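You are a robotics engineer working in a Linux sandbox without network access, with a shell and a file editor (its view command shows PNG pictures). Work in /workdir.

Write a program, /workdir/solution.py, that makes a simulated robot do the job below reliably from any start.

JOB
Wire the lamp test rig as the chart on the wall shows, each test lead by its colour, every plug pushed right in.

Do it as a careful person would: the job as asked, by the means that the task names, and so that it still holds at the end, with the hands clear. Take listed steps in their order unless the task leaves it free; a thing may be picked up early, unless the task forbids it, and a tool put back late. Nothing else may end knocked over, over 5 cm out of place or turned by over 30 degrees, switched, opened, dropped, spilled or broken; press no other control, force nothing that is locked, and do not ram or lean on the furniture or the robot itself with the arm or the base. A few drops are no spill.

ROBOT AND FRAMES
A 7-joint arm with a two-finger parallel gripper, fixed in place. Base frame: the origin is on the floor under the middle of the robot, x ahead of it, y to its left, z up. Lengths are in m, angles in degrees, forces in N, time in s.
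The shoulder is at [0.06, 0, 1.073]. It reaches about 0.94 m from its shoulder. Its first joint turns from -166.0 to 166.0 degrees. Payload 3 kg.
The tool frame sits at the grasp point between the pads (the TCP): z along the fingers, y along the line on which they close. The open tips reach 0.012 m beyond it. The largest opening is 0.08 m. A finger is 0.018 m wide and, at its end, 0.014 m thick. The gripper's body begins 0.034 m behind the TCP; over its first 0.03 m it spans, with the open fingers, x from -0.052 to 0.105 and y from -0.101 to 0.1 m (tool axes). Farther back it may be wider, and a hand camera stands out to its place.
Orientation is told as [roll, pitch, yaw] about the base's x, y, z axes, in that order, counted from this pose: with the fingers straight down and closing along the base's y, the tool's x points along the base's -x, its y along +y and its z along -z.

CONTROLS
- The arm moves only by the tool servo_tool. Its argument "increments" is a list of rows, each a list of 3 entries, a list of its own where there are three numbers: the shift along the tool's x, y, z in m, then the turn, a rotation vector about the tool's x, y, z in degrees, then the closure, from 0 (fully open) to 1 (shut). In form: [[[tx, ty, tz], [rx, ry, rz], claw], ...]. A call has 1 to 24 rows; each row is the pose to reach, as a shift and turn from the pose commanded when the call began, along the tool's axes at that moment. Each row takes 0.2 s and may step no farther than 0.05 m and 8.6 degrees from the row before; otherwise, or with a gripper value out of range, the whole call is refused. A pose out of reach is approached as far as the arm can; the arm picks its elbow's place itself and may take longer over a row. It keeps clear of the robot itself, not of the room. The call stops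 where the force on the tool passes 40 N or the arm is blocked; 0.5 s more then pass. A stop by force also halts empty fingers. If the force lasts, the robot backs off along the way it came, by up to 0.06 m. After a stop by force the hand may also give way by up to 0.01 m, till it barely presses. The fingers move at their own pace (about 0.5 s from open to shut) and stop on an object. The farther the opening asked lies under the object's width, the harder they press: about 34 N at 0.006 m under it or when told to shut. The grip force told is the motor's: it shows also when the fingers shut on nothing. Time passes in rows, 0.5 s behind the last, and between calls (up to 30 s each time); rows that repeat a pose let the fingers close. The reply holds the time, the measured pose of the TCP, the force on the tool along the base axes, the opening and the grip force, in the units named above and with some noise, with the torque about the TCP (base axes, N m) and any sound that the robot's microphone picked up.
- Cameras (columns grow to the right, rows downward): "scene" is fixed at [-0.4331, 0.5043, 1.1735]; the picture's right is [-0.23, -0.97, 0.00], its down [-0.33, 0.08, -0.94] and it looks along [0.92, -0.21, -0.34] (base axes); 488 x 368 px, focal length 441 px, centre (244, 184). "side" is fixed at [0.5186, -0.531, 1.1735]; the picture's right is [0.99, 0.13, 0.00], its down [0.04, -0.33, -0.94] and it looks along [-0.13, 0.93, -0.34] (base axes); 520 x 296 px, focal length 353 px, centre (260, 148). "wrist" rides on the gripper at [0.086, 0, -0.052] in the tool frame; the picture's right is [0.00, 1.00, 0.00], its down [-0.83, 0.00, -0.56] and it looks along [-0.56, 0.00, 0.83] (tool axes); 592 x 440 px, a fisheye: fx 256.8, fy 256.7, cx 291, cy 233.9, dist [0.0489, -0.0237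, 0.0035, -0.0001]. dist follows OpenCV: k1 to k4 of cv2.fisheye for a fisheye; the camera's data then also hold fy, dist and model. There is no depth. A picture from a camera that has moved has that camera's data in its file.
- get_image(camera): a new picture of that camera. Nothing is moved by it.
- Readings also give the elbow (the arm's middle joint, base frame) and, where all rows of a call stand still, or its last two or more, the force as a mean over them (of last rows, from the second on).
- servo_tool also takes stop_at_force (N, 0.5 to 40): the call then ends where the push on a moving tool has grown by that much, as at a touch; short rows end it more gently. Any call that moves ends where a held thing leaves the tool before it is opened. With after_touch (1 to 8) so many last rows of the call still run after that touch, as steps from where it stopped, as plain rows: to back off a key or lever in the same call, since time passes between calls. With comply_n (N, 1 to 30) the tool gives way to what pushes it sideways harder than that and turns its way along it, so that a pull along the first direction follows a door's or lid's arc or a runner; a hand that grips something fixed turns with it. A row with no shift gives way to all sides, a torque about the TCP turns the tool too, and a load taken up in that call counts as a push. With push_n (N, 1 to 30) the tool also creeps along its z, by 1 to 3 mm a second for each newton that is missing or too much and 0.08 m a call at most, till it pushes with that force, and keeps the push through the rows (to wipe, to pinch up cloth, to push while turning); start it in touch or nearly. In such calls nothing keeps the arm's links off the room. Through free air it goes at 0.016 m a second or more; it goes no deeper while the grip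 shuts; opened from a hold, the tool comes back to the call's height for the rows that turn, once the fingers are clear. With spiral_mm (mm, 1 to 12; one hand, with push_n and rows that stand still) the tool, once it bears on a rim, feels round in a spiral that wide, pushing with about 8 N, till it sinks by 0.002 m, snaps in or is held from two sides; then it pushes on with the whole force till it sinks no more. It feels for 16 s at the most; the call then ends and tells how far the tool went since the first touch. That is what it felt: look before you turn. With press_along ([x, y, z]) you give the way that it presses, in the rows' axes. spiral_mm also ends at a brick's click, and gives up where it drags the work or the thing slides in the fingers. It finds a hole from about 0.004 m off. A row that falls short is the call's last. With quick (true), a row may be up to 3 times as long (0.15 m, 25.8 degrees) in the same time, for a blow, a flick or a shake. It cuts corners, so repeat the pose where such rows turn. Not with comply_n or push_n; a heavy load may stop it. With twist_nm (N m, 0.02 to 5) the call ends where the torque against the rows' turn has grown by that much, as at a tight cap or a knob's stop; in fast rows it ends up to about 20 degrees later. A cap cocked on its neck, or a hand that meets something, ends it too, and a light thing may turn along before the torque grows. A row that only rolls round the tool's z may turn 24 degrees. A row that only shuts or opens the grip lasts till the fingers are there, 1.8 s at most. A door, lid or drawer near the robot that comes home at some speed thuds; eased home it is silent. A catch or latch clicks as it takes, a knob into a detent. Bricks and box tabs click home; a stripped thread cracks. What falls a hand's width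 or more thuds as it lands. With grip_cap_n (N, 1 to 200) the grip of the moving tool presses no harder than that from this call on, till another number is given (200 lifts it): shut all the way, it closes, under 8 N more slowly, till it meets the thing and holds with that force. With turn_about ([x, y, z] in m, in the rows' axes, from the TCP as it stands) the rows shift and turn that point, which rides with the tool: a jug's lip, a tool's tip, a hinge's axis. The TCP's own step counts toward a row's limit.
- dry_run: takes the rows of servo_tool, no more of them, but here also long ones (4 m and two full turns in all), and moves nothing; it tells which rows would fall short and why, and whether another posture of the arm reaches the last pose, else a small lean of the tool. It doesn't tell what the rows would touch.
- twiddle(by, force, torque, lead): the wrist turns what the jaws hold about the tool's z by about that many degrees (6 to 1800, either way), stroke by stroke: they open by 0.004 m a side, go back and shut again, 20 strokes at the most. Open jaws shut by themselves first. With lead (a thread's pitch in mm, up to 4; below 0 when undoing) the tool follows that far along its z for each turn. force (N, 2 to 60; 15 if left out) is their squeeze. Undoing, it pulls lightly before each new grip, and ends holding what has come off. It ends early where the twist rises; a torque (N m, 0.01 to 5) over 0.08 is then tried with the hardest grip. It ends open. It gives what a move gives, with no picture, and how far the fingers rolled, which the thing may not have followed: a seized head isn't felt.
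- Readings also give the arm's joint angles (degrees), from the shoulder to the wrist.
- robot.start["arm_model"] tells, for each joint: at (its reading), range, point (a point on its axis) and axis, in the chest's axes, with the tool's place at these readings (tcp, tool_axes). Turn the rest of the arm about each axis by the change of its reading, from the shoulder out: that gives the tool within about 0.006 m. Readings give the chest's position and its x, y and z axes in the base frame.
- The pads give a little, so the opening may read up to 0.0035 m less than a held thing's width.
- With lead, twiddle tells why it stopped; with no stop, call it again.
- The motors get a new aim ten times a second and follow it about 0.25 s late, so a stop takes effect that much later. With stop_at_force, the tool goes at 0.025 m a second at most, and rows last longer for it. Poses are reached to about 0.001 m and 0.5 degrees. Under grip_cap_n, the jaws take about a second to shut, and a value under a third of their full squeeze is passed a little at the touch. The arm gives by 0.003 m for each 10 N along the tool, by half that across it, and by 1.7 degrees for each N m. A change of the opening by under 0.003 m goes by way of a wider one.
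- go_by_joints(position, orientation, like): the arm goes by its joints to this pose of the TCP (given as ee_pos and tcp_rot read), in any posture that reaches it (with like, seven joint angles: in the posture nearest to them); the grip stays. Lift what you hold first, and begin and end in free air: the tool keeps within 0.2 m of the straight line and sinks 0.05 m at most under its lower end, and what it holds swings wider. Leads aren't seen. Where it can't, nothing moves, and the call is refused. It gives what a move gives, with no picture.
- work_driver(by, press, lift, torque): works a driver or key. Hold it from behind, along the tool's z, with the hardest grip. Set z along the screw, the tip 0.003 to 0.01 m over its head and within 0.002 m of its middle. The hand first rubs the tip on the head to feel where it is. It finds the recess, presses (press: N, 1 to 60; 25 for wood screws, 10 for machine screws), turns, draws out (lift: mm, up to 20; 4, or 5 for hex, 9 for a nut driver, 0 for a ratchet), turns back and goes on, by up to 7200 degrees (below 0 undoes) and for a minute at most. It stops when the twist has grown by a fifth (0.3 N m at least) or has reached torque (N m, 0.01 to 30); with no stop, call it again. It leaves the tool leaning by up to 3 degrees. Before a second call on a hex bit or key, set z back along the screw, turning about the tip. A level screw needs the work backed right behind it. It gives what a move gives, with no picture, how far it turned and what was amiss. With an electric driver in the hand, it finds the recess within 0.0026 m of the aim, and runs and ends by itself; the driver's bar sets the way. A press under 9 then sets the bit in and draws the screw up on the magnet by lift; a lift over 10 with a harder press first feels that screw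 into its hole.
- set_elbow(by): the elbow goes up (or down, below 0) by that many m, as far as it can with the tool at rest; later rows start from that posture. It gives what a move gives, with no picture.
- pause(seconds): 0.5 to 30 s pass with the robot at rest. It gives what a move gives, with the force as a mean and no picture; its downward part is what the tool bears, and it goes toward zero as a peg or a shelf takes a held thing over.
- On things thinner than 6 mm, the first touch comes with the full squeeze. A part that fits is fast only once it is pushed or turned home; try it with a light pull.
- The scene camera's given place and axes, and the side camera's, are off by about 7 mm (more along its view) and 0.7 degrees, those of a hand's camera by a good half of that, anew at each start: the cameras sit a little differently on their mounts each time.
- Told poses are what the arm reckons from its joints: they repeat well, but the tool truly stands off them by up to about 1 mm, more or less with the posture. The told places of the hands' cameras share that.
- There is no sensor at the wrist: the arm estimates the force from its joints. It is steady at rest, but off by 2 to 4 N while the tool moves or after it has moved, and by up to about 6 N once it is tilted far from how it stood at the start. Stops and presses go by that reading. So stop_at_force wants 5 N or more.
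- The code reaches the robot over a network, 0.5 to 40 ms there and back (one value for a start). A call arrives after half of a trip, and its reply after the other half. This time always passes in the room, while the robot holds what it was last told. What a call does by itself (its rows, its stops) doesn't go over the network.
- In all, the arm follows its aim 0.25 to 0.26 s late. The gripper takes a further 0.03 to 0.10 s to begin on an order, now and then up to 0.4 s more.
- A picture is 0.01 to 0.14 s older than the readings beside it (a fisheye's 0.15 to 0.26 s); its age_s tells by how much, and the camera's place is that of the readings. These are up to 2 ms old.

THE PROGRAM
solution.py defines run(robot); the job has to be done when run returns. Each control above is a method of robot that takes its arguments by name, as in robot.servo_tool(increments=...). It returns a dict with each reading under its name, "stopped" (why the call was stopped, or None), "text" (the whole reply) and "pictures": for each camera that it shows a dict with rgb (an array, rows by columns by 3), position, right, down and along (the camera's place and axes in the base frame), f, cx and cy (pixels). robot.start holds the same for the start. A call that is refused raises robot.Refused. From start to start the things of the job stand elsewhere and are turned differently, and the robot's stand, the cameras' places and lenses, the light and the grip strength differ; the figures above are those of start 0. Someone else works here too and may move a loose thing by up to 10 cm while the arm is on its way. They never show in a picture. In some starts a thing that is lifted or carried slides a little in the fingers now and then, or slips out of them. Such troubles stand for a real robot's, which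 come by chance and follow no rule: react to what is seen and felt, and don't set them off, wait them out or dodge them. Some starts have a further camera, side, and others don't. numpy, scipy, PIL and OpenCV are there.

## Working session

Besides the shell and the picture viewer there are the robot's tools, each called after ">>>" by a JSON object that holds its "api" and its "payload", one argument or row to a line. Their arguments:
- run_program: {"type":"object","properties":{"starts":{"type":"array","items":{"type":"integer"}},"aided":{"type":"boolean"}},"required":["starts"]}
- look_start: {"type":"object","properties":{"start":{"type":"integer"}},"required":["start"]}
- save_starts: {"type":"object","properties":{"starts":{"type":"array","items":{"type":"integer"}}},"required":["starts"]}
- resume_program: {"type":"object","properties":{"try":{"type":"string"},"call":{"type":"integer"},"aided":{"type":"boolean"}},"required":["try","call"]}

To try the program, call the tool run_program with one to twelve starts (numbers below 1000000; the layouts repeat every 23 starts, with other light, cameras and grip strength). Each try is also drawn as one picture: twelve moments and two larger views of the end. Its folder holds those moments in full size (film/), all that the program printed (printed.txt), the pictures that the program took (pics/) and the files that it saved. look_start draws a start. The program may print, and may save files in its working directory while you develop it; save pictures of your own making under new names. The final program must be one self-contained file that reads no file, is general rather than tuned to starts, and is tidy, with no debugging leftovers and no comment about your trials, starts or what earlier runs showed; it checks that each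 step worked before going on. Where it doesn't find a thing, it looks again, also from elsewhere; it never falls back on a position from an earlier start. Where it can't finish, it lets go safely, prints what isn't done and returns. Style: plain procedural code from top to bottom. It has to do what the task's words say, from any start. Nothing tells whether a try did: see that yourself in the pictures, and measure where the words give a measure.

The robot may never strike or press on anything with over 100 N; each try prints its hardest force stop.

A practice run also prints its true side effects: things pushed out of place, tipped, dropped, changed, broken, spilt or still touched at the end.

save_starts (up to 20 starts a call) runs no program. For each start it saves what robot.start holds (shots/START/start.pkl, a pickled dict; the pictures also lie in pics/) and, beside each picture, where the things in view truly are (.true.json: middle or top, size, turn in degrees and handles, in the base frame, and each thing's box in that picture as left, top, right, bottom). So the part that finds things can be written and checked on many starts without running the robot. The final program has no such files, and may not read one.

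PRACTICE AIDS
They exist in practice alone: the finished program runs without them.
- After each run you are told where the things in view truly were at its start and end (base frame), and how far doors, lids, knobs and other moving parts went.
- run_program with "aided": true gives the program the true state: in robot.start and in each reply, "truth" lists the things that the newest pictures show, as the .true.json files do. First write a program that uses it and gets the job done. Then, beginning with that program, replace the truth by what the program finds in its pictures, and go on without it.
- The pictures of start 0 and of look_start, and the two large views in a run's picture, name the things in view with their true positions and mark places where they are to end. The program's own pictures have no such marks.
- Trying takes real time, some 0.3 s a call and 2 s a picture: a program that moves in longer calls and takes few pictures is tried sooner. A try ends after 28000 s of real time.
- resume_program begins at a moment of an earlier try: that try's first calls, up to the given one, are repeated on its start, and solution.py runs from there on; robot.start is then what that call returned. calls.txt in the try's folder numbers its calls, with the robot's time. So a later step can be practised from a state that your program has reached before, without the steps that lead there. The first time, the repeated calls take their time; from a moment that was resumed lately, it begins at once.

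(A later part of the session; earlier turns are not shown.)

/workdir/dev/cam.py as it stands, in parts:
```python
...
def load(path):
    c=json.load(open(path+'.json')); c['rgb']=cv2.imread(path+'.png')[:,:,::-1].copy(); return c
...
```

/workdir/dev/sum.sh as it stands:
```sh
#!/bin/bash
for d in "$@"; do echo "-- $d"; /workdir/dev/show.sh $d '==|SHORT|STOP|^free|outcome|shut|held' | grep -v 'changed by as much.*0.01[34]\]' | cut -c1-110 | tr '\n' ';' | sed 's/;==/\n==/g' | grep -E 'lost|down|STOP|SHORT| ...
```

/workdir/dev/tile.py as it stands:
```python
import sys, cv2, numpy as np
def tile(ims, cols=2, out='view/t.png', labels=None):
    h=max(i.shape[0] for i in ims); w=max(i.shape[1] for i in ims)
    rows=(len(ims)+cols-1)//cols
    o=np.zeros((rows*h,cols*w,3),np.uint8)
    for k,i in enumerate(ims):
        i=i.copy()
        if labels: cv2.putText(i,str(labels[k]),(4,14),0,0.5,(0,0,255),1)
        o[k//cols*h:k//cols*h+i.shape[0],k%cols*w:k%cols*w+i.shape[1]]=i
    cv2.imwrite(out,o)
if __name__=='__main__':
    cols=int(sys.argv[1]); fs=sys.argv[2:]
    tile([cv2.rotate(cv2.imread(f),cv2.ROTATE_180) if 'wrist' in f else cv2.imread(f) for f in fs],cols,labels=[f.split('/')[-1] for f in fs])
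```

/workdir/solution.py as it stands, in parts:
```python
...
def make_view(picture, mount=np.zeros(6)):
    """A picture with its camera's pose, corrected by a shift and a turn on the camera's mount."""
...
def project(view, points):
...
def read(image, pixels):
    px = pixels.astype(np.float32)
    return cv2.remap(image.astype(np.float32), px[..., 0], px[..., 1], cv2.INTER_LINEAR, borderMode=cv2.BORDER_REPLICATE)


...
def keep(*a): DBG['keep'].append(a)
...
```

```bash
cd /workdir && cat src/50_survey.py src/60_pick.py src/70_insert.py
```

```text
# ---------------------------------------------------------------- the survey

def locate_meter(job):
    """Roughly the top of the meter, from the first pictures and, if need be, a look round."""
    views = [make_view(p) for p in job.robot.start["pictures"].values()]
    radius, height = np.linalg.norm(tcp(job)[:2]), tcp(job)[2]
    for heading in (heading_of(tcp(job)) + turn for turn in (0.0, 35.0, -35.0, 70.0, -70.0, 0.0)):
        sightings = [(v, px) for v, px in ((v, meter_pixel(v)) for v in views) if px is not None]
        for pair in combinations(sightings, 2):
            point = triangulate(pair)
            sights = [rays(v, px) for v, px in pair]
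            misses = [np.linalg.norm(np.cross(point - v.origin, d)) for (v, _), d in zip(pair, sights)]
            if max(misses) < 0.04 and sights[0] @ sights[1] < 0.94:
                return point
        move(job, radius * level(heading) + height * UP, hand_axes(heading, 10.0), step=0.04, rest=1)
        views.insert(0, look(job))
    return None


def find_rig(job):
    """Find the sockets and read the chart; True when both are known."""
    meter = locate_meter(job)
    if meter is None:
        return False
    facing, job.claw = heading_of(meter), 1.0
    for back, right, up, tilt in [(0.27, 0.06, 0.2, 50), (0.22, 0.06, 0.15, 40), (0.25, 0.0, 0.27, 50), (0.3, 0.12, 0.22, 45)]:
        move(job, meter - back * level(facing) + right * level(facing - 90.0) + up * UP, hand_axes(facing, tilt),
             step=0.04, rest=1)
        view = look(job)
        row = match_socket_row(view)
        if row is None:
            continue
        set_rig(job, *row)
        facing = job.heading
        job.wiring = read_chart(view, *row)
        if job.wiring:
            return True
    return False


def set_rig(job, sockets, heading):
    job.sockets, job.heading = sockets, heading
    job.frame = np.column_stack([level(heading - 90.0), level(heading), UP])
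    job.corner = sockets[0] - SOCKET_HEIGHT * UP
    job.bench = job.corner[2]


def calibrate(job):
    """Look at the sockets from many sides, then fit their places and the camera's true place on the hand."""
    sightings, error = [], np.inf
    go_high(job)
    for along, towards, height, turn, tilt in [
            (0.22, -0.11, 0.21, -30, 15), (0.12, -0.10, 0.17, 25, 0), (0.31, -0.11, 0.18, 0, 30),
            (0.46, -0.10, 0.17, -30, 5), (0.48, -0.11, 0.19, 30, 20), (0.51, -0.08, 0.09, 0, 23),
            (0.30, -0.08, 0.09, 0, 23), (0.08, -0.08, 0.09, 0, 23)]:
        move(job, from_rig(job, along, towards, height), hand_axes(job.heading + turn, tilt), step=0.035, rest=2)
        sightings += sight_rings(look(job), job.sockets, job.heading, 0.009)
        if len(sightings) >= 4:
            sockets, heading, job.mount, error = fit_rig(sightings, job.sockets[0], job.heading, job.mount)
            set_rig(job, sockets, heading)
    log('calib', len(sightings), job.sockets[0].round(4), round(job.heading, 2), (job.mount * 1000).round(1), round(error, 2))  #DEBUG
    keep('calib', sightings)  #DEBUG
    return len(sightings) >= 20 and error < 1.0


def measure_bench(job):
    """See the bench's colour, and touch it at a clear spot to know its height exactly."""
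    go_high(job)
    view = look(job)
    in_front = sample(view, bench_cells(job, 0.0)[(MAP_TOWARDS > -0.2) & (MAP_TOWARDS < -0.03), 200:-200])
    job.bench_rgb = np.median(in_front, axis=(0, 1)) + 6.0
    bench = bench_map(job, view)
    room = np.minimum(free_room(bench, bench.any_lead > 0.3), 0.035)
    room -= 0.03 * np.abs(MAP_ALONG - 0.31) + ((MAP_TOWARDS < -0.22) | (MAP_TOWARDS > -0.075))[:, None]
    row, column = np.unravel_index(np.argmax(room), room.shape)
    spot, axes = from_rig(job, MAP_ALONG[column], MAP_TOWARDS[row], 0.0), hand_axes(job.heading, 10.0)
    travel(job, spot + TRAVEL_HEIGHT * UP, axes)
    move(job, spot + 0.03 * UP, axes, step=0.02)
    touched = not descend(job, spot + (fingertip_depth(10.0) - 0.004) * UP, axes, slow=0.007)
    height = tcp(job)[2] - fingertip_depth(10.0)
    log('bench', touched, round(job.bench, 4), round(height, 4))  #DEBUG
    if touched and abs(height - job.bench) < 0.0015:
        job.bench = height
    rise(job)


def fingertip_depth(tilt):
    """How far the fingers reach below the TCP."""
    return 0.012 * np.cos(np.radians(tilt)) + 0.009 * np.sin(np.radians(tilt))


# ---------------------------------------------------------------- picking up

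def note_surroundings(job, bench, plug, plugs):
    """Add to a plug the run of its cable, the leads lying over that, the other plugs and what else is close by."""
    plug.trace, plug.others = trace_cable(job, bench, plug), [p for p in plugs if p is not plug]
    cable = np.array([point for point, _ in plug.trace])
    foreign = {c: bench.leads[c] - bench.leads[plug.colour] for c in COLOURS if c != plug.colour}
    finely = np.linspace(cable, np.vstack([cable[1:], cable[-1:]]), 5)
    plug.beneath = [c for c in foreign if map_value(job, foreign[c], finely).max() > 0.4]
    taken = bench.any_lead > 0.45
    points = bench.cells[taken]
    from_cable = np.linalg.norm(points[:, None, :2] - cable[:, :2], axis=2).min(axis=1)
    along, aside = (np.abs((points - plug.centre) @ level(plug.heading + way)) for way in (0.0, 90.0))
    margin = 0.003 * (np.maximum(bench.leads[plug.colour], bench.leads["black"])[taken] > 0.3)
    own = ((along < 0.035) & (aside < 0.008 + margin)) | (from_cable < 0.004 + margin)
    own &= (np.max(list(foreign.values()), axis=0)[taken] < 0.85) | ((along < 0.035) & (aside < 0.003))
    plug.clutter = points[~own & (from_cable < 0.08)]


def grasp_at(job, point, heading, width, tilt, skew):
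    """A grasp of something that lies at `point` along `heading`, with the hand turned by `skew` from it."""
    slant = np.radians(abs(skew))
    return SimpleNamespace(position=np.array([point[0], point[1], job.bench + fingertip_depth(tilt) + 0.0003]),
                           heading=heading + skew, tilt=tilt, axes=hand_axes(heading + skew, tilt),
                           opening=width / np.cos(slant) + 0.022 * np.tan(slant) + 0.007)


def mishaps_near(job, point, radius):
    return sum(np.linalg.norm(place[:2] - point[:2]) < radius for place in job.mishaps)


def grasp_cost(job, plug, grasp):
    """How awkward a grasp is: 0 for a free one, infinite if the hand would hit something."""
    turn = wrap(grasp.heading - job.heading)
    if abs(turn) > 160.0 or not -105.0 < turn + job.heading - heading_of(grasp.position) < 170.0:
        return np.inf
    if clearance(job, grasp.position, grasp.axes, grasp.opening) < 0.003:
        return np.inf
    camera = grasp.position + grasp.axes @ CAMERA
    for other in plug.others + [plug]:
        along = np.clip((camera - other.centre) @ level(other.heading), -0.02, 0.016)
        if np.linalg.norm(camera - other.centre - along * level(other.heading)) < CAMERA_RADIUS + BODY_RADIUS + 0.001:
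            return np.inf
    middle = grasp.position + 0.006 * np.sin(np.radians(grasp.tilt)) * level(grasp.heading)
    along, aside = (np.abs((plug.clutter - middle) @ level(grasp.heading + way)) for way in (0.0, 90.0))
    under_fingers = np.sum((along < 0.011) & (aside < 0.5 * grasp.opening + 0.015)) * (CELL / 0.001) ** 2
    return min(under_fingers / 10.0, 3.0 + under_fingers / 100.0) + 1.3 * mishaps_near(job, grasp.position, 0.014)


def cheapest(job, plug, grasps):
    """The least awkward of these grasps, each of which comes with a cost of its own; None if none is possible."""
    best, best_cost = None, np.inf
    for grasp in sorted(grasps, key=lambda g: g.cost):
        if grasp.cost < best_cost:
            grasp.cost += grasp_cost(job, plug, grasp)
            if grasp.cost < best_cost:
                best, best_cost = grasp, grasp.cost
    return best


def plan_plug_grasp(job, plug, k):
    """The best grasp on a plug's body from which it can go straight into socket k."""
    along, aside = ((plug.clutter - plug.centre) @ level(plug.heading + way) for way in (0.0, 90.0))
    crossed = min(np.sum((along > -0.005) & (along < 0.034) & (np.abs(aside) < 0.015)) / 8.0, 2.5)
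    grasps = []
    for tilt, (back, extra) in product((23.0, 20.0), ((0.026, 0.0), (0.021, 0.3), (0.029, 0.5), (0.015, 0.8))):
        point = plug.centre + (0.5 * BODY_LENGTH - back) * level(plug.heading)
        half_in = job.sockets[k] - (0.5 * PIN_LENGTH + back) * job.frame[:, 1] + (fingertip_depth(tilt) - BODY_RADIUS) * UP
        if clearance(job, half_in, hand_axes(job.heading, tilt), HELD_OPENING) > 0.0015:
            for skew in (0.0, 10.0, -10.0, 20.0, -20.0, 30.0, -30.0):
                grasp = grasp_at(job, point, plug.heading, 2.0 * BODY_RADIUS, tilt, skew)
                grasp.back, grasp.cost = back, crossed + extra + (23.0 - tilt) / 10.0 + (skew / 25.0) ** 2
                grasps.append(grasp)
    return cheapest(job, plug, grasps)


def find_again(job, bench, plug, least_fit, distance, angle):
    """Measure a plug anew in another picture; False if none is seen so well and so near to where it was."""
    near = find_plugs(job, bench, plug.colour, plug.centre)
    log('near', ' '.join(describe(job, p) for p in near))  #DEBUG
    check_truth(job, near[:1])  #DEBUG
    keep('near', bench.view, SimpleNamespace(**vars(plug)), near, truth_of(job))  #DEBUG
    for seen in near:
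        if seen.fit > least_fit and np.linalg.norm(seen.centre - plug.centre) < distance and abs(wrap(seen.heading - plug.heading)) <= angle:
            plug.centre, plug.heading = seen.centre, seen.heading
            return True
    return False


def grip(job, grasp):
    """Come down on a grasp and shut the fingers; False if they didn't get down to the bench."""
    log('grasp', grasp.tilt, round(wrap(grasp.heading - job.heading)), getattr(grasp, 'back', None), round(grasp.opening, 3), round(grasp.cost, 2))  #DEBUG
    aim_opening(job, grasp.opening)
    above = grasp.position + 0.017 * UP
    if not move(job, above, grasp.axes, step=0.015, rest=1):
        return False
    settle(job, above, grasp.axes, 0.0006)
    descend(job, grasp.position, grasp.axes)
    log('down', ((to_rig(job, tcp(job)) - to_rig(job, grasp.position)) * 1000).round(1), job.reading['contact_force'])  #DEBUG
    if tcp(job)[2] > grasp.position[2] + 0.003:
        return False
    set_opening(job, 0.0)
    log('shut', job.reading['opening'], job.reading['grasp_force'], round(tcp(job)[2] - grasp.position[2], 4))  #DEBUG
    return True


def holding(job):
    return abs(job.reading["opening"] - HELD_OPENING) < 0.0017


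def put_down(job, position, axes):
    """Lay what is held on the bench and let go."""
    travel(job, position + HOVER_HEIGHT * UP, axes)
    move(job, position + 0.02 * UP, axes, step=0.015)
    descend(job, position + 0.002 * UP, axes, slow=0.008)
    let_go(job)


# ---------------------------------------------------------------- plugging in

def gap_of(job, k, held):
    """How far the held plug's body still is from the panel."""
    return (job.sockets[k] - tcp(job) - tool_axes(job) @ held.front) @ job.frame[:, 1]


def nudge(job, distance):
    """Shift the commanded pose towards the panel, keeping the strain that the arm has."""
    shift = tool_axes(job).T @ job.frame[:, 1] * distance
    count = int(np.clip(np.ceil(abs(distance) / 0.002), 1, 20))
    return servo(job, [[list(shift * min(n / count, 1.0)), [0, 0, 0], job.claw] for n in range(1, count + 2)])


def push_in(job, k, held):
    """Push the held plug till it is "home", "partly" in with no more room for the hand, or "blocked" outside."""
    inward, start, idle = job.frame[:, 1], tcp(job), force(job)
    room = 0.0
    while room < 0.035 and clearance(job, start + room * inward, tool_axes(job), HELD_OPENING, k) > 0.0015:
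        room += 0.0005
    commanded = 0.0
    for _ in range(20):
        gap, push, gone = gap_of(job, k, held), (idle - force(job)) @ inward, (tcp(job) - start) @ inward
        log('   push', np.round([gap * 1000, push, commanded * 1000, gone * 1000, room * 1000], 1), (to_rig(job, tcp(job) + tool_axes(job) @ held.front) - to_rig(job, job.sockets[k]))[[0, 2]].round(4) * 1000, ((force(job) - idle) @ job.frame)[[0, 2]].round(1))  #DEBUG
        resisted = push > (19.0 if gap < 0.0115 else 9.0) or commanded - gone > 0.012
        if resisted or gone > room - 0.0008 or gap < -0.005 or not holding(job):
            break
        step = min(0.005 if push < 4.0 and not 0.0135 < gap < 0.019 else 0.0028, room - gone)
        nudge(job, step)
        commanded += step
    strain = commanded - (tcp(job) - start) @ inward
    if strain > 0.001:
        nudge(job, -strain)
    return "blocked" if gap > 0.0105 else "home" if resisted else "partly"


def plug_in(job, k, colour, held):
    """Carry the held plug to a socket and push it in; None if it is lost, snagged, askew or won't go in."""
    right, inward = job.frame[:, 0], job.frame[:, 1]
    neighbour = np.argsort(np.abs(ROW - ROW[k]))[1]
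    before_plain_panel = job.sockets[k] - 0.046 * inward + 0.026 * np.sign(ROW[neighbour] - ROW[k]) * right + 0.022 * UP
    if not rise(job, stop_at_force=SNAG_FORCE):
        return None
    for aside, up in 0.0024 * np.array([(0, 0), (0, 0), (0, 1), (0, -1), (1, 0), (-1, 0)]):
        axes = hand_axes(job.heading, tilt_of(held))
        if not (holding(job) and travel(job, before_plain_panel - axes @ held.front, axes, stop_at_force=SNAG_FORCE)):
            return None
        view = look(job)
        held = measure_held_plug(job, view, colour, held) if holding(job) else None
        if held is None or not 15.0 < tilt_of(held) < 36.0:
            return None
        axes = hand_axes(job.heading, tilt_of(held))
        ready = job.sockets[k] - (PIN_LENGTH + 0.005) * inward + aside * right + up * UP - axes @ held.front
        if clearance(job, ready + 0.012 * inward, axes, HELD_OPENING, k) < 0.001:
            return None
        if not all(move(job, ready - back * inward, axes, step=0.005, rest=1, stop_at_force=SNAG_FORCE) for back in (0.008, 0.0)):
            return None
        settle(job, ready, axes)
        outcome = push_in(job, k, held)
        if outcome != "blocked":
            return outcome
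        move(job, ready - 0.01 * inward, step=0.004)
    return None


def push_again(job, k, gap):
    """Grip a plug that stands out of its socket, with the hand leaning far back from the panel, and push it on."""
    inward, axes = job.frame[:, 1], hand_axes(job.heading, 31.0)
    position = job.sockets[k] - (gap + 0.026) * inward + 0.006 * UP
    outcome = "blocked"
    aim_opening(job, 0.026)
    if travel(job, position + 0.035 * UP - 0.01 * inward, axes) and move(job, position, axes, step=0.005, stop_at_force=12.0):
        settle(job, position, axes, 0.0005)
        set_opening(job, 0.0)
        outcome = push_in(job, k, SimpleNamespace(front=axes.T @ (0.026 * inward - 0.006 * UP), axis=axes.T @ inward))
    log('again', outcome)  #DEBUG
    let_go(job)
    return outcome


def check_socket(job, k, colour, outcome):
    """Look down on a socket, push its plug on unless it was felt and is seen to be home, and note if it is done."""
    job.plugged.pop(k, None)
    for pushes_left in (3, 2, 1, 0):
        gap = measure_gap(job, look_down(job, ROW[k], 0.0), k, colour)
        if gap is None:
            return
        if gap < 0.002 and (outcome == "home" or not pushes_left):
            job.plugged[k] = colour
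            return
        if pushes_left:
            outcome = push_again(job, k, gap)


def wire_plug(job, plug, k, grasp):
    """Pick a plug up and put it into socket k."""
    aim_opening(job, 0.06)
    in_place = (travel(job, grasp.position + HOVER_HEIGHT * UP, grasp.axes)
                and find_again(job, bench_map(job, look(job)), plug, 0.28, 0.012, 20.0))
    closer = plan_plug_grasp(job, plug, k) if in_place else None
    if closer is None or not (grip(job, closer) and holding(job)):
        job.mishaps.append(grasp.position)
        let_go(job)
        return
    axis = tool_axes(job).T @ level(closer.heading)
    front = tool_axes(job).T @ ((job.bench + BODY_RADIUS - tcp(job)[2]) * UP) + closer.back * axis
    outcome = plug_in(job, k, plug.colour, SimpleNamespace(front=front * (1, 0, 1), axis=unit(axis * (1, 0, 1))))
    log('outcome', outcome or ('down' if holding(job) else 'lost'))  #DEBUG
    if outcome is None and holding(job):
        job.mishaps.append(grasp.position)
        put_down(job, closer.position, closer.axes)
    else:
        let_go(job)
        check_socket(job, k, plug.colour, outcome)
```

```bash
cd /workdir && cat src/80_free.py src/85_order.py src/90_main.py dev/debug.py
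```

```text
# ---------------------------------------------------------------- freeing a plug that can't be gripped

def lead_length(job, colour):
    return max(CABLE_LENGTH, np.ptp(ROW[job.wiring[colour]]) + 0.09)


def room_round(job, bench, plug):
    """The free room on the bench once this plug and the near part of its cable are gone."""
    taken = (bench.any_lead > 0.3).astype(np.uint8)
    moving = np.array([plug.centre + 0.025 * level(plug.heading)] + [point for point, _ in plug.trace])
    cv2.polylines(taken, [map_cell(job, moving).astype(np.int32)], False, 0, int(0.018 / CELL))
    taken[np.max([bench.leads[c] for c in COLOURS if c != plug.colour], axis=0) > 0.7] = 1
    for k in job.plugged:
        taken[MAP_TOWARDS > -0.11, np.argmin(np.abs(MAP_ALONG - ROW[k]))] = 1
    return free_room(bench, taken)


def choose_free_spot(job, bench, room, plug, grasp, reach):
    """Where to draw a cable, gripped `reach` from its plug, so that the plug trails to a free place; and the cost."""
    spots = bench.cells[::6, ::6].reshape(-1, 3)
    spots = spots[np.linalg.norm(spots - grasp.position, axis=1) < 0.18]
    trail = (plug.centre - spots) * (1, 1, 0)
    pull, trail = np.linalg.norm(trail, axis=1) - reach, unit(trail + 1e-9)
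    lying = spots[:, None] + (reach + np.array([-0.025, -0.005, 0.015, 0.03]))[:, None] * trail[:, None]
    way = np.linspace(grasp.position, spots, 12, axis=1)[:, 2:]
    along, towards, _ = to_rig(job, spots).T
    cost = 100.0 * np.maximum(0.03 - map_value(job, room, lying).min(axis=1), 0.0)
    cost += 150.0 * np.maximum(0.016 - map_value(job, room, way).min(axis=1), 0.0)
    cost += 100.0 * np.maximum(0.025 - pull, 0.0) + 3.0 * np.linalg.norm(spots - grasp.position, axis=1)
    cost += (np.maximum(to_rig(job, lying[:, 1])[:, 1] + 0.15, 0.0) / 0.045) ** 2
    cost += 2.0 - trail @ (job.frame[:, 1] + unit(plug.centre - grasp.position))
    cost += 10.0 * ((towards < -0.255) | (along < -0.1) | (along > 0.7) | (np.linalg.norm(spots[:, :2], axis=1) > REACH))
    for k, colour in job.plugged.items():
        if colour == plug.colour:
            boot = job.sockets[k] - (BODY_LENGTH + BOOT_LENGTH) * job.frame[:, 1]
            slack = max(lead_length(job, colour) - reach - 0.06, np.linalg.norm(boot - grasp.position))
            cost += 100.0 * np.maximum(np.linalg.norm(boot - spots, axis=1) - slack, 0.0)
    best = np.argmin(cost)
    return grasp_at(job, spots[best], heading_of(trail[best]), 0.0, grasp.tilt, 0.0), cost[best]


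def plan_cable_grasp(job, bench, plug):
    """The best grasp on a plug's cable, together with where to draw it."""
    room, options = room_round(job, bench, plug), []
    for n, (point, heading) in list(enumerate(plug.trace))[1::2]:
        grasps = []
        for tilt, skew, turn in product((12.0, 22.0), (0.0, 20.0, -20.0, 40.0, -40.0), (0.0, 180.0)):
            grasp = grasp_at(job, point, heading + turn, 0.006, tilt, skew)
            grasp.turn, grasp.cost = turn, 0.04 * n + (tilt - 12.0) / 25.0 + (skew / 40.0) ** 2 + turn / 180.0
            grasps.append(grasp)
        grasp = cheapest(job, plug, grasps)
        if grasp:
            reach = 0.5 * BODY_LENGTH + BOOT_LENGTH + 0.005 * n
            grasp.end, grasp.end_cost = choose_free_spot(job, bench, room, plug, grasp, reach)
            grasp.reach = reach  #DEBUG
            options.append(grasp)
    return min(options, key=lambda g: g.cost + g.end_cost, default=None)


def free_plug(job, grasp):
    """Draw a plug by its cable out to a free spot; if something holds it back, lay the cable down where it was."""
    log('free', to_rig(job, grasp.position).round(3), to_rig(job, grasp.end.position).round(3), round(grasp.reach, 3), grasp.turn, round(grasp.end_cost, 2))  #DEBUG
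    job.mishaps.append(grasp.position)
    aim_opening(job, grasp.opening)
    if travel(job, grasp.position + HOVER_HEIGHT * UP, grasp.axes) and grip(job, grasp) and job.reading["opening"] > 0.0008:
        lifted = grasp.position + 0.016 * UP, grasp.axes
        heading = grasp.heading + np.clip(wrap(grasp.end.heading + grasp.turn - grasp.heading), -70.0, 70.0)
        end = grasp.end.position + 0.016 * UP, hand_axes(heading, grasp.tilt)
        if min(line_clearance(job, lifted, end), clearance(job, *end, CABLE_WIDTH)) < 0.002:
            end = end[0], grasp.axes
        if not all(move(job, *pose, step=0.005, stop_at_force=9.0) for pose in (lifted, end)):
            move(job, *lifted, step=0.005, stop_at_force=SNAG_FORCE)
        descend(job, np.append(tcp(job)[:2], grasp.position[2] + 0.004), tool_axes(job))
    let_go(job)


def draw_out_hidden_plug(job, bench, colour):
    """Follow a lead from its known plug to where it is lost from sight, and draw that end out to a free spot."""
    known = find_plugs(job, bench, colour)
    for k in job.wiring[colour]:
        if k in job.plugged:
            sight = job.sockets[k] - (BODY_LENGTH + BOOT_LENGTH) * job.frame[:, 1] - bench.view.origin
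            boot = bench.view.origin + sight * (job.bench - bench.view.origin[2]) / sight[2]
            known = [SimpleNamespace(colour=colour, centre=boot, heading=job.heading)]
    if known:
        trace = trace_cable(job, bench, known[0], int(lead_length(job, colour) / 0.005) + 10)
        point, heading = trace[max(len(trace) - 4, 0)]
        end = SimpleNamespace(colour=colour, centre=point, heading=heading + 180.0)
        note_surroundings(job, bench, end, [])
        grasp = plan_cable_grasp(job, bench, end)
        log('== hidden', colour, len(trace), to_rig(job, point).round(3), grasp and round(grasp.cost, 2), job.reading['time_s'])  #DEBUG
        if grasp:
            free_plug(job, grasp)


# ---------------------------------------------------------------- the order of work

def cable_curve(ends, length):
    """Roughly how a cable lies between two plugs, each given by its centre and heading."""
    starts = [centre[:2] - (0.5 * BODY_LENGTH + BOOT_LENGTH) * level(heading)[:2] for centre, heading in ends]
    t = np.linspace(0.0, 1.0, 50)[:, None]
    for bulge in np.arange(0.02, 0.3, 0.005):
        handles = [start - bulge * level(heading)[:2] for start, (_, heading) in zip(starts, ends)]
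        curve = (1 - t) ** 3 * starts[0] + 3 * t * (1 - t) * ((1 - t) * handles[0] + t * handles[1]) + t ** 3 * starts[1]
        if np.linalg.norm(np.diff(curve, axis=0), axis=1).sum() > length:
            break
    return curve


def tangles_ahead(job, plugs):
    """For each socket: if it is wired next, how many plugs will be under cables when their turn comes, at best."""
    in_socket = job.sockets - 0.5 * BODY_LENGTH * job.frame[:, 1]

    @cache
    def cover(k, colour, loose):
        sockets = job.wiring[colour]
        ends = [(plugs[s].centre, plugs[s].heading) if s in loose else (in_socket[s], job.heading) for s in sockets]
        curve = cable_curve(ends, lead_length(job, colour))
        if k in sockets:
            curve = curve[30:] if k == sockets[0] else curve[:20]
        body = plugs[k].centre + np.outer((-0.02, 0.0, 0.02), level(plugs[k].heading))
        along, towards, _ = to_rig(job, plugs[k].centre)
        cramped = towards > -0.08 and any(s not in loose and abs(ROW[s] - along) < 0.1 for s in sockets)
        dragging = len(loose) * (colour in plugs[k].beneath)
        return 0.4 * dragging + max(0.5 * cramped, np.exp(-(np.linalg.norm(curve[:, None] - body[:, :2], axis=2).min() / 0.025) ** 2))

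    @cache
    def tangles(k, loose):
        now = sum(cover(k, colour, loose & frozenset(job.wiring[colour])) for colour in COLOURS)
        return now + min((tangles(after, loose - {k}) for after in loose - {k}), default=0.0)

    return {k: tangles(k, frozenset(plugs)) for k in plugs}


# ---------------------------------------------------------------- the job

def open_sockets(job, colour):
    return [k for k in job.wiring[colour] if k not in job.plugged]


def loose_plugs(job, bench):
    """The plugs on the bench, each with the socket it is to go into."""
    pairs = []
    for colour in COLOURS:
        sockets = open_sockets(job, colour)
        plugs = find_plugs(job, bench, colour) if sockets else []
        plugs = [p for p in plugs if p.fit > 0.42 + 0.08 * mishaps_near(job, p.centre, 0.025)]
        plugs = sorted(plugs[:len(sockets)], key=lambda p: to_rig(job, p.centre)[0])
        if len(plugs) == 1:
            sockets.sort(key=lambda k: np.linalg.norm(job.sockets[k] - plugs[0].centre))
        pairs += zip(plugs, sockets)
    for plug, _ in pairs:
        note_surroundings(job, bench, plug, [p for p, _ in pairs])
    log('loose', ' '.join(describe(job, p) for p, _ in pairs))  #DEBUG
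    keep('over', bench.view, dict(job.plugged), pairs, list(job.mishaps), truth_of(job))  #DEBUG
    return pairs


def choose_plug(job, pairs):
    """The plug to take next, and its socket: one that is easy to grip and whose cable won't bury the others."""
    tangles = tangles_ahead(job, {k: plug for plug, k in pairs})

    def trouble(pair):
        plug, k = pair
        grasp = plan_plug_grasp(job, plug, k)
        along, towards, _ = to_rig(job, plug.centre)
        return (2.0 * tangles[k] + 0.5 * min(grasp.cost if grasp else np.inf, 3.0) + abs(along - ROW[k]) - 2.0 * towards
                + 1.5 * mishaps_near(job, plug.centre, 0.025))

    return min(pairs, key=trouble)


def next_step(job, overview):
    """Wire the handiest plug or, if it can't be gripped where it lies, free it; False if there is none to go for."""
    pairs = loose_plugs(job, overview)
    if not pairs:
        return False
    plug, k = choose_plug(job, pairs)
    bench = bench_map(job, look_down(job, *to_rig(job, plug.centre - 0.02 * level(plug.heading))[:2]))
    direct = by_cable = None
    if find_again(job, bench, plug, 0.5, 0.045, 180.0):
        note_surroundings(job, bench, plug, plug.others)
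        direct = plan_plug_grasp(job, plug, k)
        by_cable = plan_cable_grasp(job, overview, plug) if direct is None or direct.cost > 1.5 else None
    keep('down', bench.view, SimpleNamespace(**vars(plug)), direct, by_cable)  #DEBUG
    if by_cable and (direct is None or by_cable.cost + 1.5 < direct.cost):
        log('== free', plug.colour, round(by_cable.cost, 2), direct and round(direct.cost, 2), job.reading['time_s'])  #DEBUG
        free_plug(job, by_cable)
    elif direct:
        log('== next', plug.colour, SOCKETS[k][0], round(direct.cost, 2), job.reading['time_s'])  #DEBUG
        wire_plug(job, plug, k, direct)
    else:
        log('== none', plug.colour, job.reading['time_s'])  #DEBUG
        job.mishaps.append(plug.centre)
    return bool(direct or by_cable)


def check_all(job):
    for k, colour in sorted((k, c) for c in COLOURS for k in job.wiring[c]):
        check_socket(job, k, colour, "home" if k in job.plugged else None)


def wire_up(job):
    """Go on until every plug has been seen to be right in, or nothing helps any more."""
    fruitless = 0
    for _ in range(45):
        go_high(job, fruitless)
        overview = bench_map(job, look(job))
        fruitless = 0 if next_step(job, overview) else fruitless + 1
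        if _ >= 27: return  #DEBUG
        if len(job.plugged) == 2 * len(COLOURS) or fruitless == len(OVERVIEWS):
            check_all(job)
        if len(job.plugged) == 2 * len(COLOURS):
            return
        if fruitless > len(OVERVIEWS):
            unfinished = [colour for colour in COLOURS if open_sockets(job, colour)]
            draw_out_hidden_plug(job, overview, unfinished[len(job.mishaps) % len(unfinished)])
            fruitless = 0


def run(robot):
    job = SimpleNamespace(robot=robot, reading=robot.start, claw=0.0, mount=np.zeros(6), plugged={}, mishaps=[])
    debug_start(job)  #DEBUG
    if not (find_rig(job) and calibrate(job)):
        print("Nothing is wired: the rig and its chart could not be made out.")
        return
    measure_bench(job)
    try:
        wire_up(job)
    except robot.Refused as refusal:
        print("The robot refused a move:", refusal)
        let_go(job)
    go_high(job)
    for colour in COLOURS:
        for k in open_sockets(job, colour):
            print(f"Not done: the {colour} lead is not right in {SOCKETS[k][0]}.")
    debug_end(job)  #DEBUG
import pickle
DBG={'job':None,'keep':[],'log':[]}
def log(*a): DBG['log'].append(' '.join(str(x) for x in a)); open('log.txt','a').write(DBG['log'][-1]+'\n')
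def keep(*a): DBG['keep'].append(a)
def debug_start(job): DBG['job']=job; DBG['keep']=[]; DBG['log']=[]
def describe(job,p): return f"{p.colour}({to_rig(job, p.centre)[0]:.3f},{to_rig(job, p.centre)[1]:.3f},{wrap(p.heading - job.heading):.0f},{p.fit:.2f})"
def truth_of(job):
    t=getattr(job,'reading',{}).get('truth')
    return t['things'] if isinstance(t,dict) else t
def check_truth(job,plugs):
    t=truth_of(job)
    if not t: return
    for p in plugs:
        c=[x for x in t if x['name']==p.colour+' test plug']
        if c:
            x=min(c,key=lambda x:np.linalg.norm(np.array(x['centre'])-p.centre)); e=p.centre+0.008*level(p.heading)-x['centre']
            log('   err along %.1f side %.1f z %.1f yaw %.0f'%(1000*e@level(p.heading),1000*e@level(p.heading+90),1000*e[2],(p.heading-x['yaw'])%180-90))
def debug_end(job):
    st={k:v for k,v in vars(job).items() if k!='robot'}
    pickle.dump((st,DBG['keep']),open('keep.pkl','wb'))
    L=DBG['log']
    print('plugged',len(job.plugged),'picks',sum(l.startswith('== next') for l in L),'frees',sum(l.startswith('== free') for l in L),'helds',sum(l.startswith('held') for l in L),'gaps',sum(l.startswith('gap') for l in L),'short',sum('SHORT' in l for l in L),'outcomes',''.join(l.split()[1][0] for l in L if l.startswith('outcome')))
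```

```bash
cd /workdir && cat dev/show.sh; grep -n -B8 -A6 'SHORT' runs/017_start47/log.txt | cut -c1-220 | head -90
```

```text
#!/bin/bash
# show.sh rundir pattern
grep -vE '^   push|^down' $1/log.txt | sed 's/np.float64//g' | cut -c1-260 | awk '/joints/{j=$0; next} {if ($1=="near"||$1=="held"||$1=="gap") print $0, j; else print}' | sed 's/  */ /g' | grep -E "${2:-.}"
221-   push [11.6  4.8 10.6 10.  34. ] [-0.1  0.3] [ 0.4 -0.9]
222-   push [ 9.3  5.2 13.4 12.3 34. ] [-0.1  0. ] [ 0.1 -0.9]
223-   push [ 6.6  5.9 16.2 14.9 34. ] [-0.3  0. ] [ 0.6 -0.1]
224-   push [ 5.2 10.8 19.  16.4 34. ] [-0.   0.2] [0.1 0.5]
225-   push [ 2.7 11.5 21.8 18.9 34. ] [-0.   0.1] [ 1.  -0.3]
226-   push [ 0.1 11.6 24.6 21.5 34. ] [-0.1  0.2] [1.7 0.4]
227-   push [ 0.  21.9 27.4 21.6 34. ] [-0.   0.2] [1.2 1.9]
228-outcome home
229:   SHORT [np.float64(0.072), np.float64(20.102)] [0.489, 0.3499, 0.8517] [0.1, -20.1, 45.2] [67.4, 38.5, -43.1, 110.6, -118.3, -32.7, 118.8] ['out of reach, approached as far as the arm can: row 1 (row 1: joint 6, 7 
230:   SHORT [np.float64(0.072), np.float64(20.102)] [0.489, 0.3499, 0.8516] [0.1, -20.1, 45.2] [67.4, 38.5, -43.1, 110.6, -118.3, -32.7, 118.8] ['out of reach, approached as far as the arm can: row 1 (row 1: joint 6, 7 
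231:   SHORT [np.float64(0.167), np.float64(20.102)] [0.4858, 0.349, 0.8547] [0.1, -20.1, 45.2] [68.0, 37.8, -43.5, 111.4, -118.7, -32.6, 119.0] ['out of reach, approached as far as the arm can: row 1 (row 1: joint 6, 7 
232:   SHORT [np.float64(0.164), np.float64(20.102)] [0.4838, 0.3474, 0.8572] [0.1, -20.1, 45.2] [68.4, 37.1, -43.7, 112.1, -118.9, -32.5, 119.0] ['out of reach, approached as far as the arm can: row 1 (row 1: joint 6, 7
233:   SHORT [np.float64(0.066), np.float64(1.24)] [0.4287, 0.33, 0.9353] [0.1, -23.8, 45.2] [93.2, 24.6, -66.9, 126.3, -120.5, -32.2, 119.0] ['out of reach, approached as far as the arm can: row 4 (row 4: joint 6, 7 at 
234:   SHORT [np.float64(0.054), np.float64(0.562)] [0.4215, 0.3281, 0.9453] [0.0, -24.5, 45.2] [98.6, 23.8, -72.2, 128.1, -120.2, -32.4, 118.7] ['out of reach, approached as far as the arm can: row 1 (row 1: joint 6, 7 
235:   SHORT [np.float64(0.045), np.float64(0.614)] [0.4162, 0.3263, 0.9523] [0.0, -24.5, 45.3] [102.2, 23.6, -75.7, 128.7, -121.1, -33.1, 119.8] ['out of reach, approached as far as the arm can: row 1 (row 1: joint 6, 7
236:   SHORT [np.float64(0.035), np.float64(0.556)] [0.4098, 0.3238, 0.96] [0.2, -25.4, 45.2] [106.8, 22.1, -80.0, 130.4, -121.3, -32.4, 119.6] ['out of reach, approached as far as the arm can: row 1 (row 1: joint 6, 7 a
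237:   SHORT [np.float64(0.03), np.float64(0.812)] [0.4068, 0.3231, 0.964] [-0.2, -25.7, 45.4] [109.7, 22.1, -82.8, 131.0, -121.5, -32.3, 119.8] ['out of reach, approached as far as the arm can: row 1 (row 1: joint 6, 7 
238:   SHORT [np.float64(0.026), np.float64(1.174)] [0.4048, 0.3228, 0.9672] [0.1, -26.1, 45.3] [111.6, 22.1, -84.9, 131.8, -120.5, -32.7, 118.9] ['out of reach, approached as far as the arm can: row 1 (row 1: joint 6, 7
239-   POSTURE [ 112   22  -85  132 -120  -33  119] [ 112   22  -85  132 -120  -33  119] [  8 -11  41 156  37   8 -30] 519.4
240-   joints [ -1  24  42 118 -22  45   9]
241-gap 5 black -0.3 0.65 0.68
242-   POSTURE [ -6 -13  50 141  14  48 -11] [ 24  -9  20 141   4  47  -4] [ 24  -9  20 141   4  47  -4] 526.8
243-   joints [ 23  -9  20 141   4  47  -4]
244-loose red(0.061,-0.141,46,0.80) blue(0.657,-0.050,-37,0.89)
```

```bash
cd /workdir && grep -n -B14 -A14 'STOP' runs/017_start46/log.txt | cut -c1-200 | head -90; cat runs/017_start46/printed.txt | head
```

```text
1-   joints [ 34 -37 -14 173 -73 -11  52]
2-   POSTURE [ 98 -14 -60 140 -16  49   4] [ 83 -10 -45 140 -10  48   0] [ 83 -10 -45 140 -10  48   0] 8.8
3-   joints [ 80  -4 -31 146 -24  26  54]
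4-   joints [ 82   9 -22 135   6  37 -14]
5-   joints [ 63   4 -14 147  81  -2 -77]
6-   joints [ 67  15 -44 133  18  32  -6]
7-   joints [ 46   8 -29 135  40  33 -90]
8-   joints [ 44  27 -22 127  73  18 -88]
9-   joints [ 60  21 -10 136  85   1 -78]
10-   joints [104  28 -28 136  61   0 -25]
11-calib 54 [0.3003 0.5966 0.7896] 45.04 [-0.1  0.8 -3.8  2.   4.2 -3.9] 0.57
12-   POSTURE [ 148   22 -111  139   26   52  -27] [ 162   14 -125  140   15   49  -18] [ 40  -8  -2 140   0  48  -7] 48.0
13-   joints [ 40  -8  -2 140   0  48  -7]
14:   STOP stopped in row 10: the force on the tool passed its limit at 40 N (the [ 0.31  -0.192  0.012]
15-bench True 0.7416 0.7399
16-   POSTURE [ 37  -8   1 140   0  48  -8] [ 37  -8   1 140   0  48  -8] [ 37  -8   1 140   0  48  -8] 59.5
17-   joints [ 37  -8   1 140   0  48  -8]
18-loose red(-0.054,-0.052,-33,0.58) red(0.031,-0.104,-32,0.63) black(0.082,-0.069,3,0.93) black(0.251,-0.071,-1,0.89) yellow(0.260,-0.188,22,0.81) yellow(0.352,-0.151,22,0.79) blue(0.500,-0.169,-24,0
19-   joints [ 52  21   9 115  -5  44  20]
20-near black(0.081,-0.068,-0,0.87)
21-   err along -0.3 side -1.7 z 2.1 yaw -0
22-== next black SUPPLY - 0.0 65.6
23-   joints [ 83  25 -24 138 -37  -5  55]
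24-near black(0.081,-0.069,-1,0.69)
25-   err along -0.8 side -1.5 z 2.1 yaw -1
26-grasp 23.0 -1 0.026 0.02 0.0
27-down [-0.2  0.  -0.2] [-1.0, -1.1, 1.7]
28-shut 0.0116 25.8 -0.0003
plugged 8 picks 8 frees 1 helds 8 gaps 18 short 0 outcomes phhhhhhp
```

```bash
cd /workdir && ls runs/017_start46; grep -n -i 'stop' runs/017_start46/calls.txt | head -5 | cut -c1-400; echo; grep -h '^bench' runs/01[5-7]*/log.txt | awk '{printf "%s %.1f %.4f; ", $2, ($4-$3)*1000, $4}'; echo; grep -h 'STOP' runs/01[5-7]*/log.txt | cut -c1-80 | sed 's/row [0-9]*/row/' | sort | uniq -c | sort -rn | head; grep -h '^calib' runs/01[5-7]*/log.txt | cut -c1-120
```

```text
calls.txt
film
film.png
keep.pkl
log.txt
pics
printed.txt
solution.py

True 0.4 0.7402; True 0.2 0.7400; True -0.5 0.7406; True 0.3 0.7402; True 0.1 0.7403; True 0.0 0.7400; True 0.2 0.7396; True 0.1 0.7401; True 1.0 0.7402; True 0.7 0.7401; True -0.1 0.7403; True 0.9 0.7405; True -0.1 0.7404; True 0.5 0.7404; True 0.6 0.7400; True 0.1 0.7402; True 0.2 0.7402; True 0.4 0.7412; True 0.6 0.7401; True -0.3 0.7400; True 0.3 0.7402; True 0.4 0.7399; False -0.7 0.7411; True -1.7 0.7399; True -0.5 0.7403; True -0.7 0.7408; False -0.4 0.7405; True 1.0 0.7403; 
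     20    STOP stopped in row: the force on the tool changed by as much as was aske [
      9    STOP stopped in row: the force on the tool changed by as much as was ask [
      1    STOP stopped in row: the held thing left the tool; the commanded pose is  [
      1    STOP stopped in row: the force on the tool passed its limit at 40 N (the [
calib 53 [0.2651 0.6326 0.7878] 45.0 [ 3.4  1.2 -2.6 -2.9  2.4 -3.9] 0.11
calib 54 [0.4071 0.5616 0.7878] 44.97 [-0.4  0.1 -2.1 -3.6 -6.1  3.5] 0.2
calib 54 [0.302  0.5971 0.7891] 44.97 [-0.  -2.5  2.8 -2.2 -1.3 -2.3] 0.24
calib 54 [0.4056 0.5613 0.7879] 45.08 [  1.9  -2.6   2.1 -12.3   4.2  -2.6] 0.17
calib 53 [0.4425 0.6681 0.7882] 45.03 [-2.3 -0.9  5.5  0.3  9.5  0.9] 0.14
calib 53 [0.3714 0.5974 0.788 ] 44.95 [-1.2 -1.2 -1.9 -2.8  9.   5.3] 0.14
calib 53 [0.4051 0.633  0.7874] 45.09 [-2.9  3.5  2.6  1.7 -6.4 -4.5] 0.17
calib 53 [0.372  0.6683 0.788 ] 44.97 [ 3.5  0.8  3.7  7.1 -0.2  4.5] 0.17
calib 53 [0.4057 0.6331 0.7872] 45.0 [-3.7  3.  -3.7 -4.7 -5.2 -3.2] 0.13
calib 53 [0.3366 0.7033 0.7874] 44.99 [ 0.9  0.1  1.4 -4.5  0.1 -2.8] 0.13
calib 54 [0.3706 0.5978 0.7884] 44.98 [-3.8  0.4 -5.  -2.4 -7.9  4.5] 0.13
calib 52 [0.3708 0.5977 0.7876] 45.01 [ 3.2  1.8  3.1 -8.7  4.9 -1.1] 0.13
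calib 55 [0.4421 0.5974 0.7885] 44.98 [  0.8  -2.4 -11.6  -2.4   0.9  -2.3] 0.16
calib 54 [0.4067 0.5618 0.7879] 45.01 [-3.2 -3.1 -3.  -2.9  4.6  4.6] 0.16
calib 53 [0.4412 0.6688 0.7874] 45.06 [ 1.  -0.1  3.3  4.9  6.6 -5.5] 0.14
calib 52 [0.442  0.5268 0.7881] 44.92 [-2.5  3.   0.7 -3.3  1.2  7.1] 0.13
calib 55 [0.4044 0.6335 0.788 ] 45.13 [ -1.5  -1.6 -10.7   1.6   3.8  -1.6] 0.19
calib 54 [0.3704 0.7404 0.7888] 45.1 [ 1.1 -2.3  0.  -5.6 -3.  -5.9] 0.25
calib 52 [0.2651 0.6325 0.7875] 45.01 [ 3.2  0.9 -2.4 -3.2  2.8 -3.9] 0.12
calib 53 [0.4424 0.6682 0.7883] 45.04 [-2.2 -1.   5.6 -0.3  9.7  1. ] 0.16
calib 52 [0.4773 0.5621 0.7879] 45.01 [ 2.4  1.1  1.7 -7.6 -1.2 -1.1] 0.12
calib 53 [0.4411 0.6689 0.7875] 45.05 [ 1.3  0.   3.2  5.4  6.2 -5.4] 0.13
calib 54 [0.444  0.668  0.7898] 44.88 [-1.2 -3.4 -0.  -3.4  9.5  6. ] 0.24
calib 54 [0.3003 0.5966 0.7896] 45.04 [-0.1  0.8 -3.8  2.   4.2 -3.9] 0.57
calib 53 [0.266  0.633  0.7888] 44.94 [ 1.5  0.1  5.7  2.8  4.5 -1.4] 0.21
calib 54 [0.3726 0.5974 0.7895] 44.92 [ 4.2  0.2 -2.6 -6.  -2.8 -0.4] 0.22
calib 54 [0.3707 0.7389 0.7889] 45.05 [ 1.3 -6.4  2.4 -5.8  0.3 -1.9] 0.22
calib 52 [0.4423 0.6677 0.7873] 45.01 [-1.8  1.8  4.6 -4.6  1.6  1.6] 0.17
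```

```bash
cd /workdir && cat dev/lib.py | head -40; cat > dev/calibres.py <<'E'
import sys,pickle
sys.path.insert(0,'/workdir')
exec(open('/workdir/solution.py').read())
for d in sys.argv[1:]:
    st,K=pickle.load(open(d+'/keep.pkl','rb'))
    s=[k for k in K if k[0]=='calib'][0][1]
    pics=list({id(p):p for p,_,_ in s}.values())
    print(d, st['sockets'][0].round(4), (st['mount']*1000).round(1))
    for p in pics:
        ks=[k for q,k,_ in s if q is p]; px=np.array([x for q,_,x in s if q is p])
        r=project(make_view(p,st['mount']),st['sockets'][ks])-px
        print('  ',len(ks),'mean',r.mean(axis=0).round(2),'rms',np.sqrt((r**2).mean()).round(2),'max',np.abs(r).max().round(2), p.get('age_s'))
E
python3 dev/calibres.py runs/017_start46 runs/017_start45 runs/016_start44
```

```text
import glob,sys,json,pickle,os
sys.path.insert(0,'/workdir/dev')
from tile import tile
exec(''.join(open(f).read() for f in sorted(glob.glob('/workdir/src/[0-9]*.py'))+['/workdir/dev/debug.py']))
def log(*a): print(*a)
np.set_printoptions(suppress=True,linewidth=160,precision=4)
def loadpic(path):
    path=path.replace('.png','')
    c=json.load(open(path+'.json')); c['rgb']=cv2.imread(path+'.png')[:,:,::-1].copy(); return c
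def bgr(x): return np.clip(x,0,255).astype(np.uint8)[:,:,::-1].copy()
def loadrun(d):
    st,kp=pickle.load(open(d+'/keep.pkl','rb')); return SimpleNamespace(**st),kp
runs/017_start46 [0.3003 0.5966 0.7896] [-0.1  0.8 -3.8  2.   4.2 -3.9]
   7 mean [ 1.14 -0.2 ] rms 0.83 max 1.24 0.206
   6 mean [ 1.18 -0.23] rms 0.87 max 1.3 0.186
   10 mean [-0.46 -0.12] rms 0.35 max 0.61 0.192
   6 mean [0.48 0.13] rms 0.4 max 0.72 0.185
   6 mean [0.46 0.6 ] rms 0.55 max 0.68 0.199
   6 mean [-0.32 -0.05] rms 0.29 max 0.69 0.188
   8 mean [-0.5  -0.27] rms 0.43 max 0.78 0.191
   5 mean [-0.79  0.8 ] rms 0.82 max 1.28 0.19
runs/017_start45 [0.444  0.668  0.7898] [-1.2 -3.4 -0.  -3.4  9.5  6. ]
   7 mean [-0.03  0.05] rms 0.15 max 0.31 0.23
   6 mean [ 0.01 -0.03] rms 0.13 max 0.32 0.239
   10 mean [-0.08 -0.17] rms 0.17 max 0.33 0.225
   6 mean [ 0.32 -0.11] rms 0.27 max 0.51 0.232
   6 mean [0.41 0.48] rms 0.51 max 0.71 0.244
   6 mean [-0.05  0.02] rms 0.07 max 0.14 0.253
   8 mean [-0.13  0.02] rms 0.12 max 0.3 0.229
   5 mean [-0.26 -0.05] rms 0.28 max 0.66 0.226
runs/016_start44 [0.3704 0.7404 0.7888] [ 1.1 -2.3  0.  -5.6 -3.  -5.9]
   7 mean [-0.33  0.09] rms 0.31 max 0.47 0.225
   6 mean [-0.66  0.05] rms 0.47 max 0.69 0.247
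   10 mean [ 0.33 -0.17] rms 0.27 max 0.46 0.228
   6 mean [-0.01  0.02] rms 0.11 max 0.21 0.248
   6 mean [ 0.2  -0.07] rms 0.17 max 0.25 0.226
   6 mean [0.14 0.07] rms 0.15 max 0.38 0.252
   8 mean [ 0.01 -0.03] rms 0.08 max 0.16 0.223
   5 mean [-0.08  0.17] rms 0.22 max 0.49 0.233
```

```bash
cd /workdir && sed -n 30,48p runs/017_start46/calls.txt | cut -c1-260; ls runs | head -3; cat runs/017_start46/printed.txt
```

```text
30 42.6 s servo_tool
31 43.7 s set_elbow
32 48.0 s go_by_joints
33 49.4 s pause
34 49.4 s get_image
35 51.4 s servo_tool
36 52.5 s servo_tool
37 53.9 s servo_tool
38 56.3 s servo_tool
39 57.8 s servo_tool
40 59.5 s servo_tool
41 60.9 s pause
42 60.9 s get_image
43 64.2 s servo_tool
44 65.6 s pause
45 65.7 s get_image
46 67.2 s servo_tool
47 68.6 s pause
48 68.6 s get_image
003_start18
004_start0
005_start1
plugged 8 picks 8 frees 1 helds 8 gaps 18 short 0 outcomes phhhhhhp
```

```bash
cd /workdir && cp solution.py dev/solution_debug_017.py && cat > solution.py <<'E'
def run(robot):
    print(robot.start["text"])
E
```

```text
(no output)
```

>>> {"api": "resume_program", "payload": {
  "try": "017_start46",
  "call": 38,
  "aided": true
}}

```text
start 46: the program ran to its end; ended at 56 s after 0 calls; force stops 1, the hardest at 40 N; side effects: none; picture: runs/018_start46/film.png
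truly, at the start (base frame, m): red test lead middle [0.136, 0.529, 0.742]; red test plug middle [0.234, 0.603, 0.746], turned -77.0 degrees; red test plug middle [0.256, 0.505, 0.746], turned -77.0 degrees; black test lead middle [0.308, 0.335, 0.743]; black test plug middle [0.314, 0.498, 0.746], turned -45.0 degrees; black test plug middle [0.433, 0.377, 0.746], turned -45.0 degrees; yellow test lead middle [0.356, 0.168, 0.742]; yellow test plug middle [0.354, 0.29, 0.747], turned -23.0 degrees; yellow test plug middle [0.446, 0.251, 0.746], turned -23.0 degrees; blue test lead middle [0.457, 0.042, 0.741]; blue test plug middle [0.541, 0.13, 0.746], turned -68.0 degrees; blue test plug middle [0.579, 0.038, 0.746], turned -68.0 degrees
truly, at the end (base frame, m): red test lead middle [0.136, 0.529, 0.742]; red test plug middle [0.234, 0.603, 0.746], turned -77.0 degrees; red test plug middle [0.256, 0.505, 0.746], turned -77.0 degrees; black test lead middle [0.308, 0.335, 0.743]; black test plug middle [0.314, 0.498, 0.746], turned -45.0 degrees; black test plug middle [0.433, 0.377, 0.746], turned -45.0 degrees; yellow test lead middle [0.356, 0.168, 0.742]; yellow test plug middle [0.354, 0.29, 0.747], turned -23.0 degrees; yellow test plug middle [0.446, 0.251, 0.746], turned -23.0 degrees; blue test lead middle [0.457, 0.042, 0.741]; blue test plug middle [0.541, 0.13, 0.746], turned -68.0 degrees; blue test plug middle [0.579, 0.038, 0.746], turned -68.0 degrees
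time_s: 56.3
ee_pos: [0.3842, 0.2417, 0.7532]
tcp_rot: [0.2, -9.8, 44.9]
contact_force: [-0.8, -0.3, 2.5]
torque: [0.17, 0.08, 0.0]
opening: 0.0
grasp_force: 0.0
joint angles: [29.1, 24.5, 9.4, 156.1, 13.4, -10.3, -20.9]
elbow: [0.233, 0.1121, 1.3271]
joints allow a turn about the tool's z of: [290.0, -360.0]
chest position: [-0.0001, -0.0001, 1.073]
chest axes: [[1.0, 0.0, 0.0], [0.0, 1.0, 0.0], [0.0, 0.0, 1.0]]
stops so far: 1, the hardest at 40 N
stopped in row 10: the force on the tool passed its limit at 40 N (the readings are from after the stop); the commanded pose is now the measured one
```

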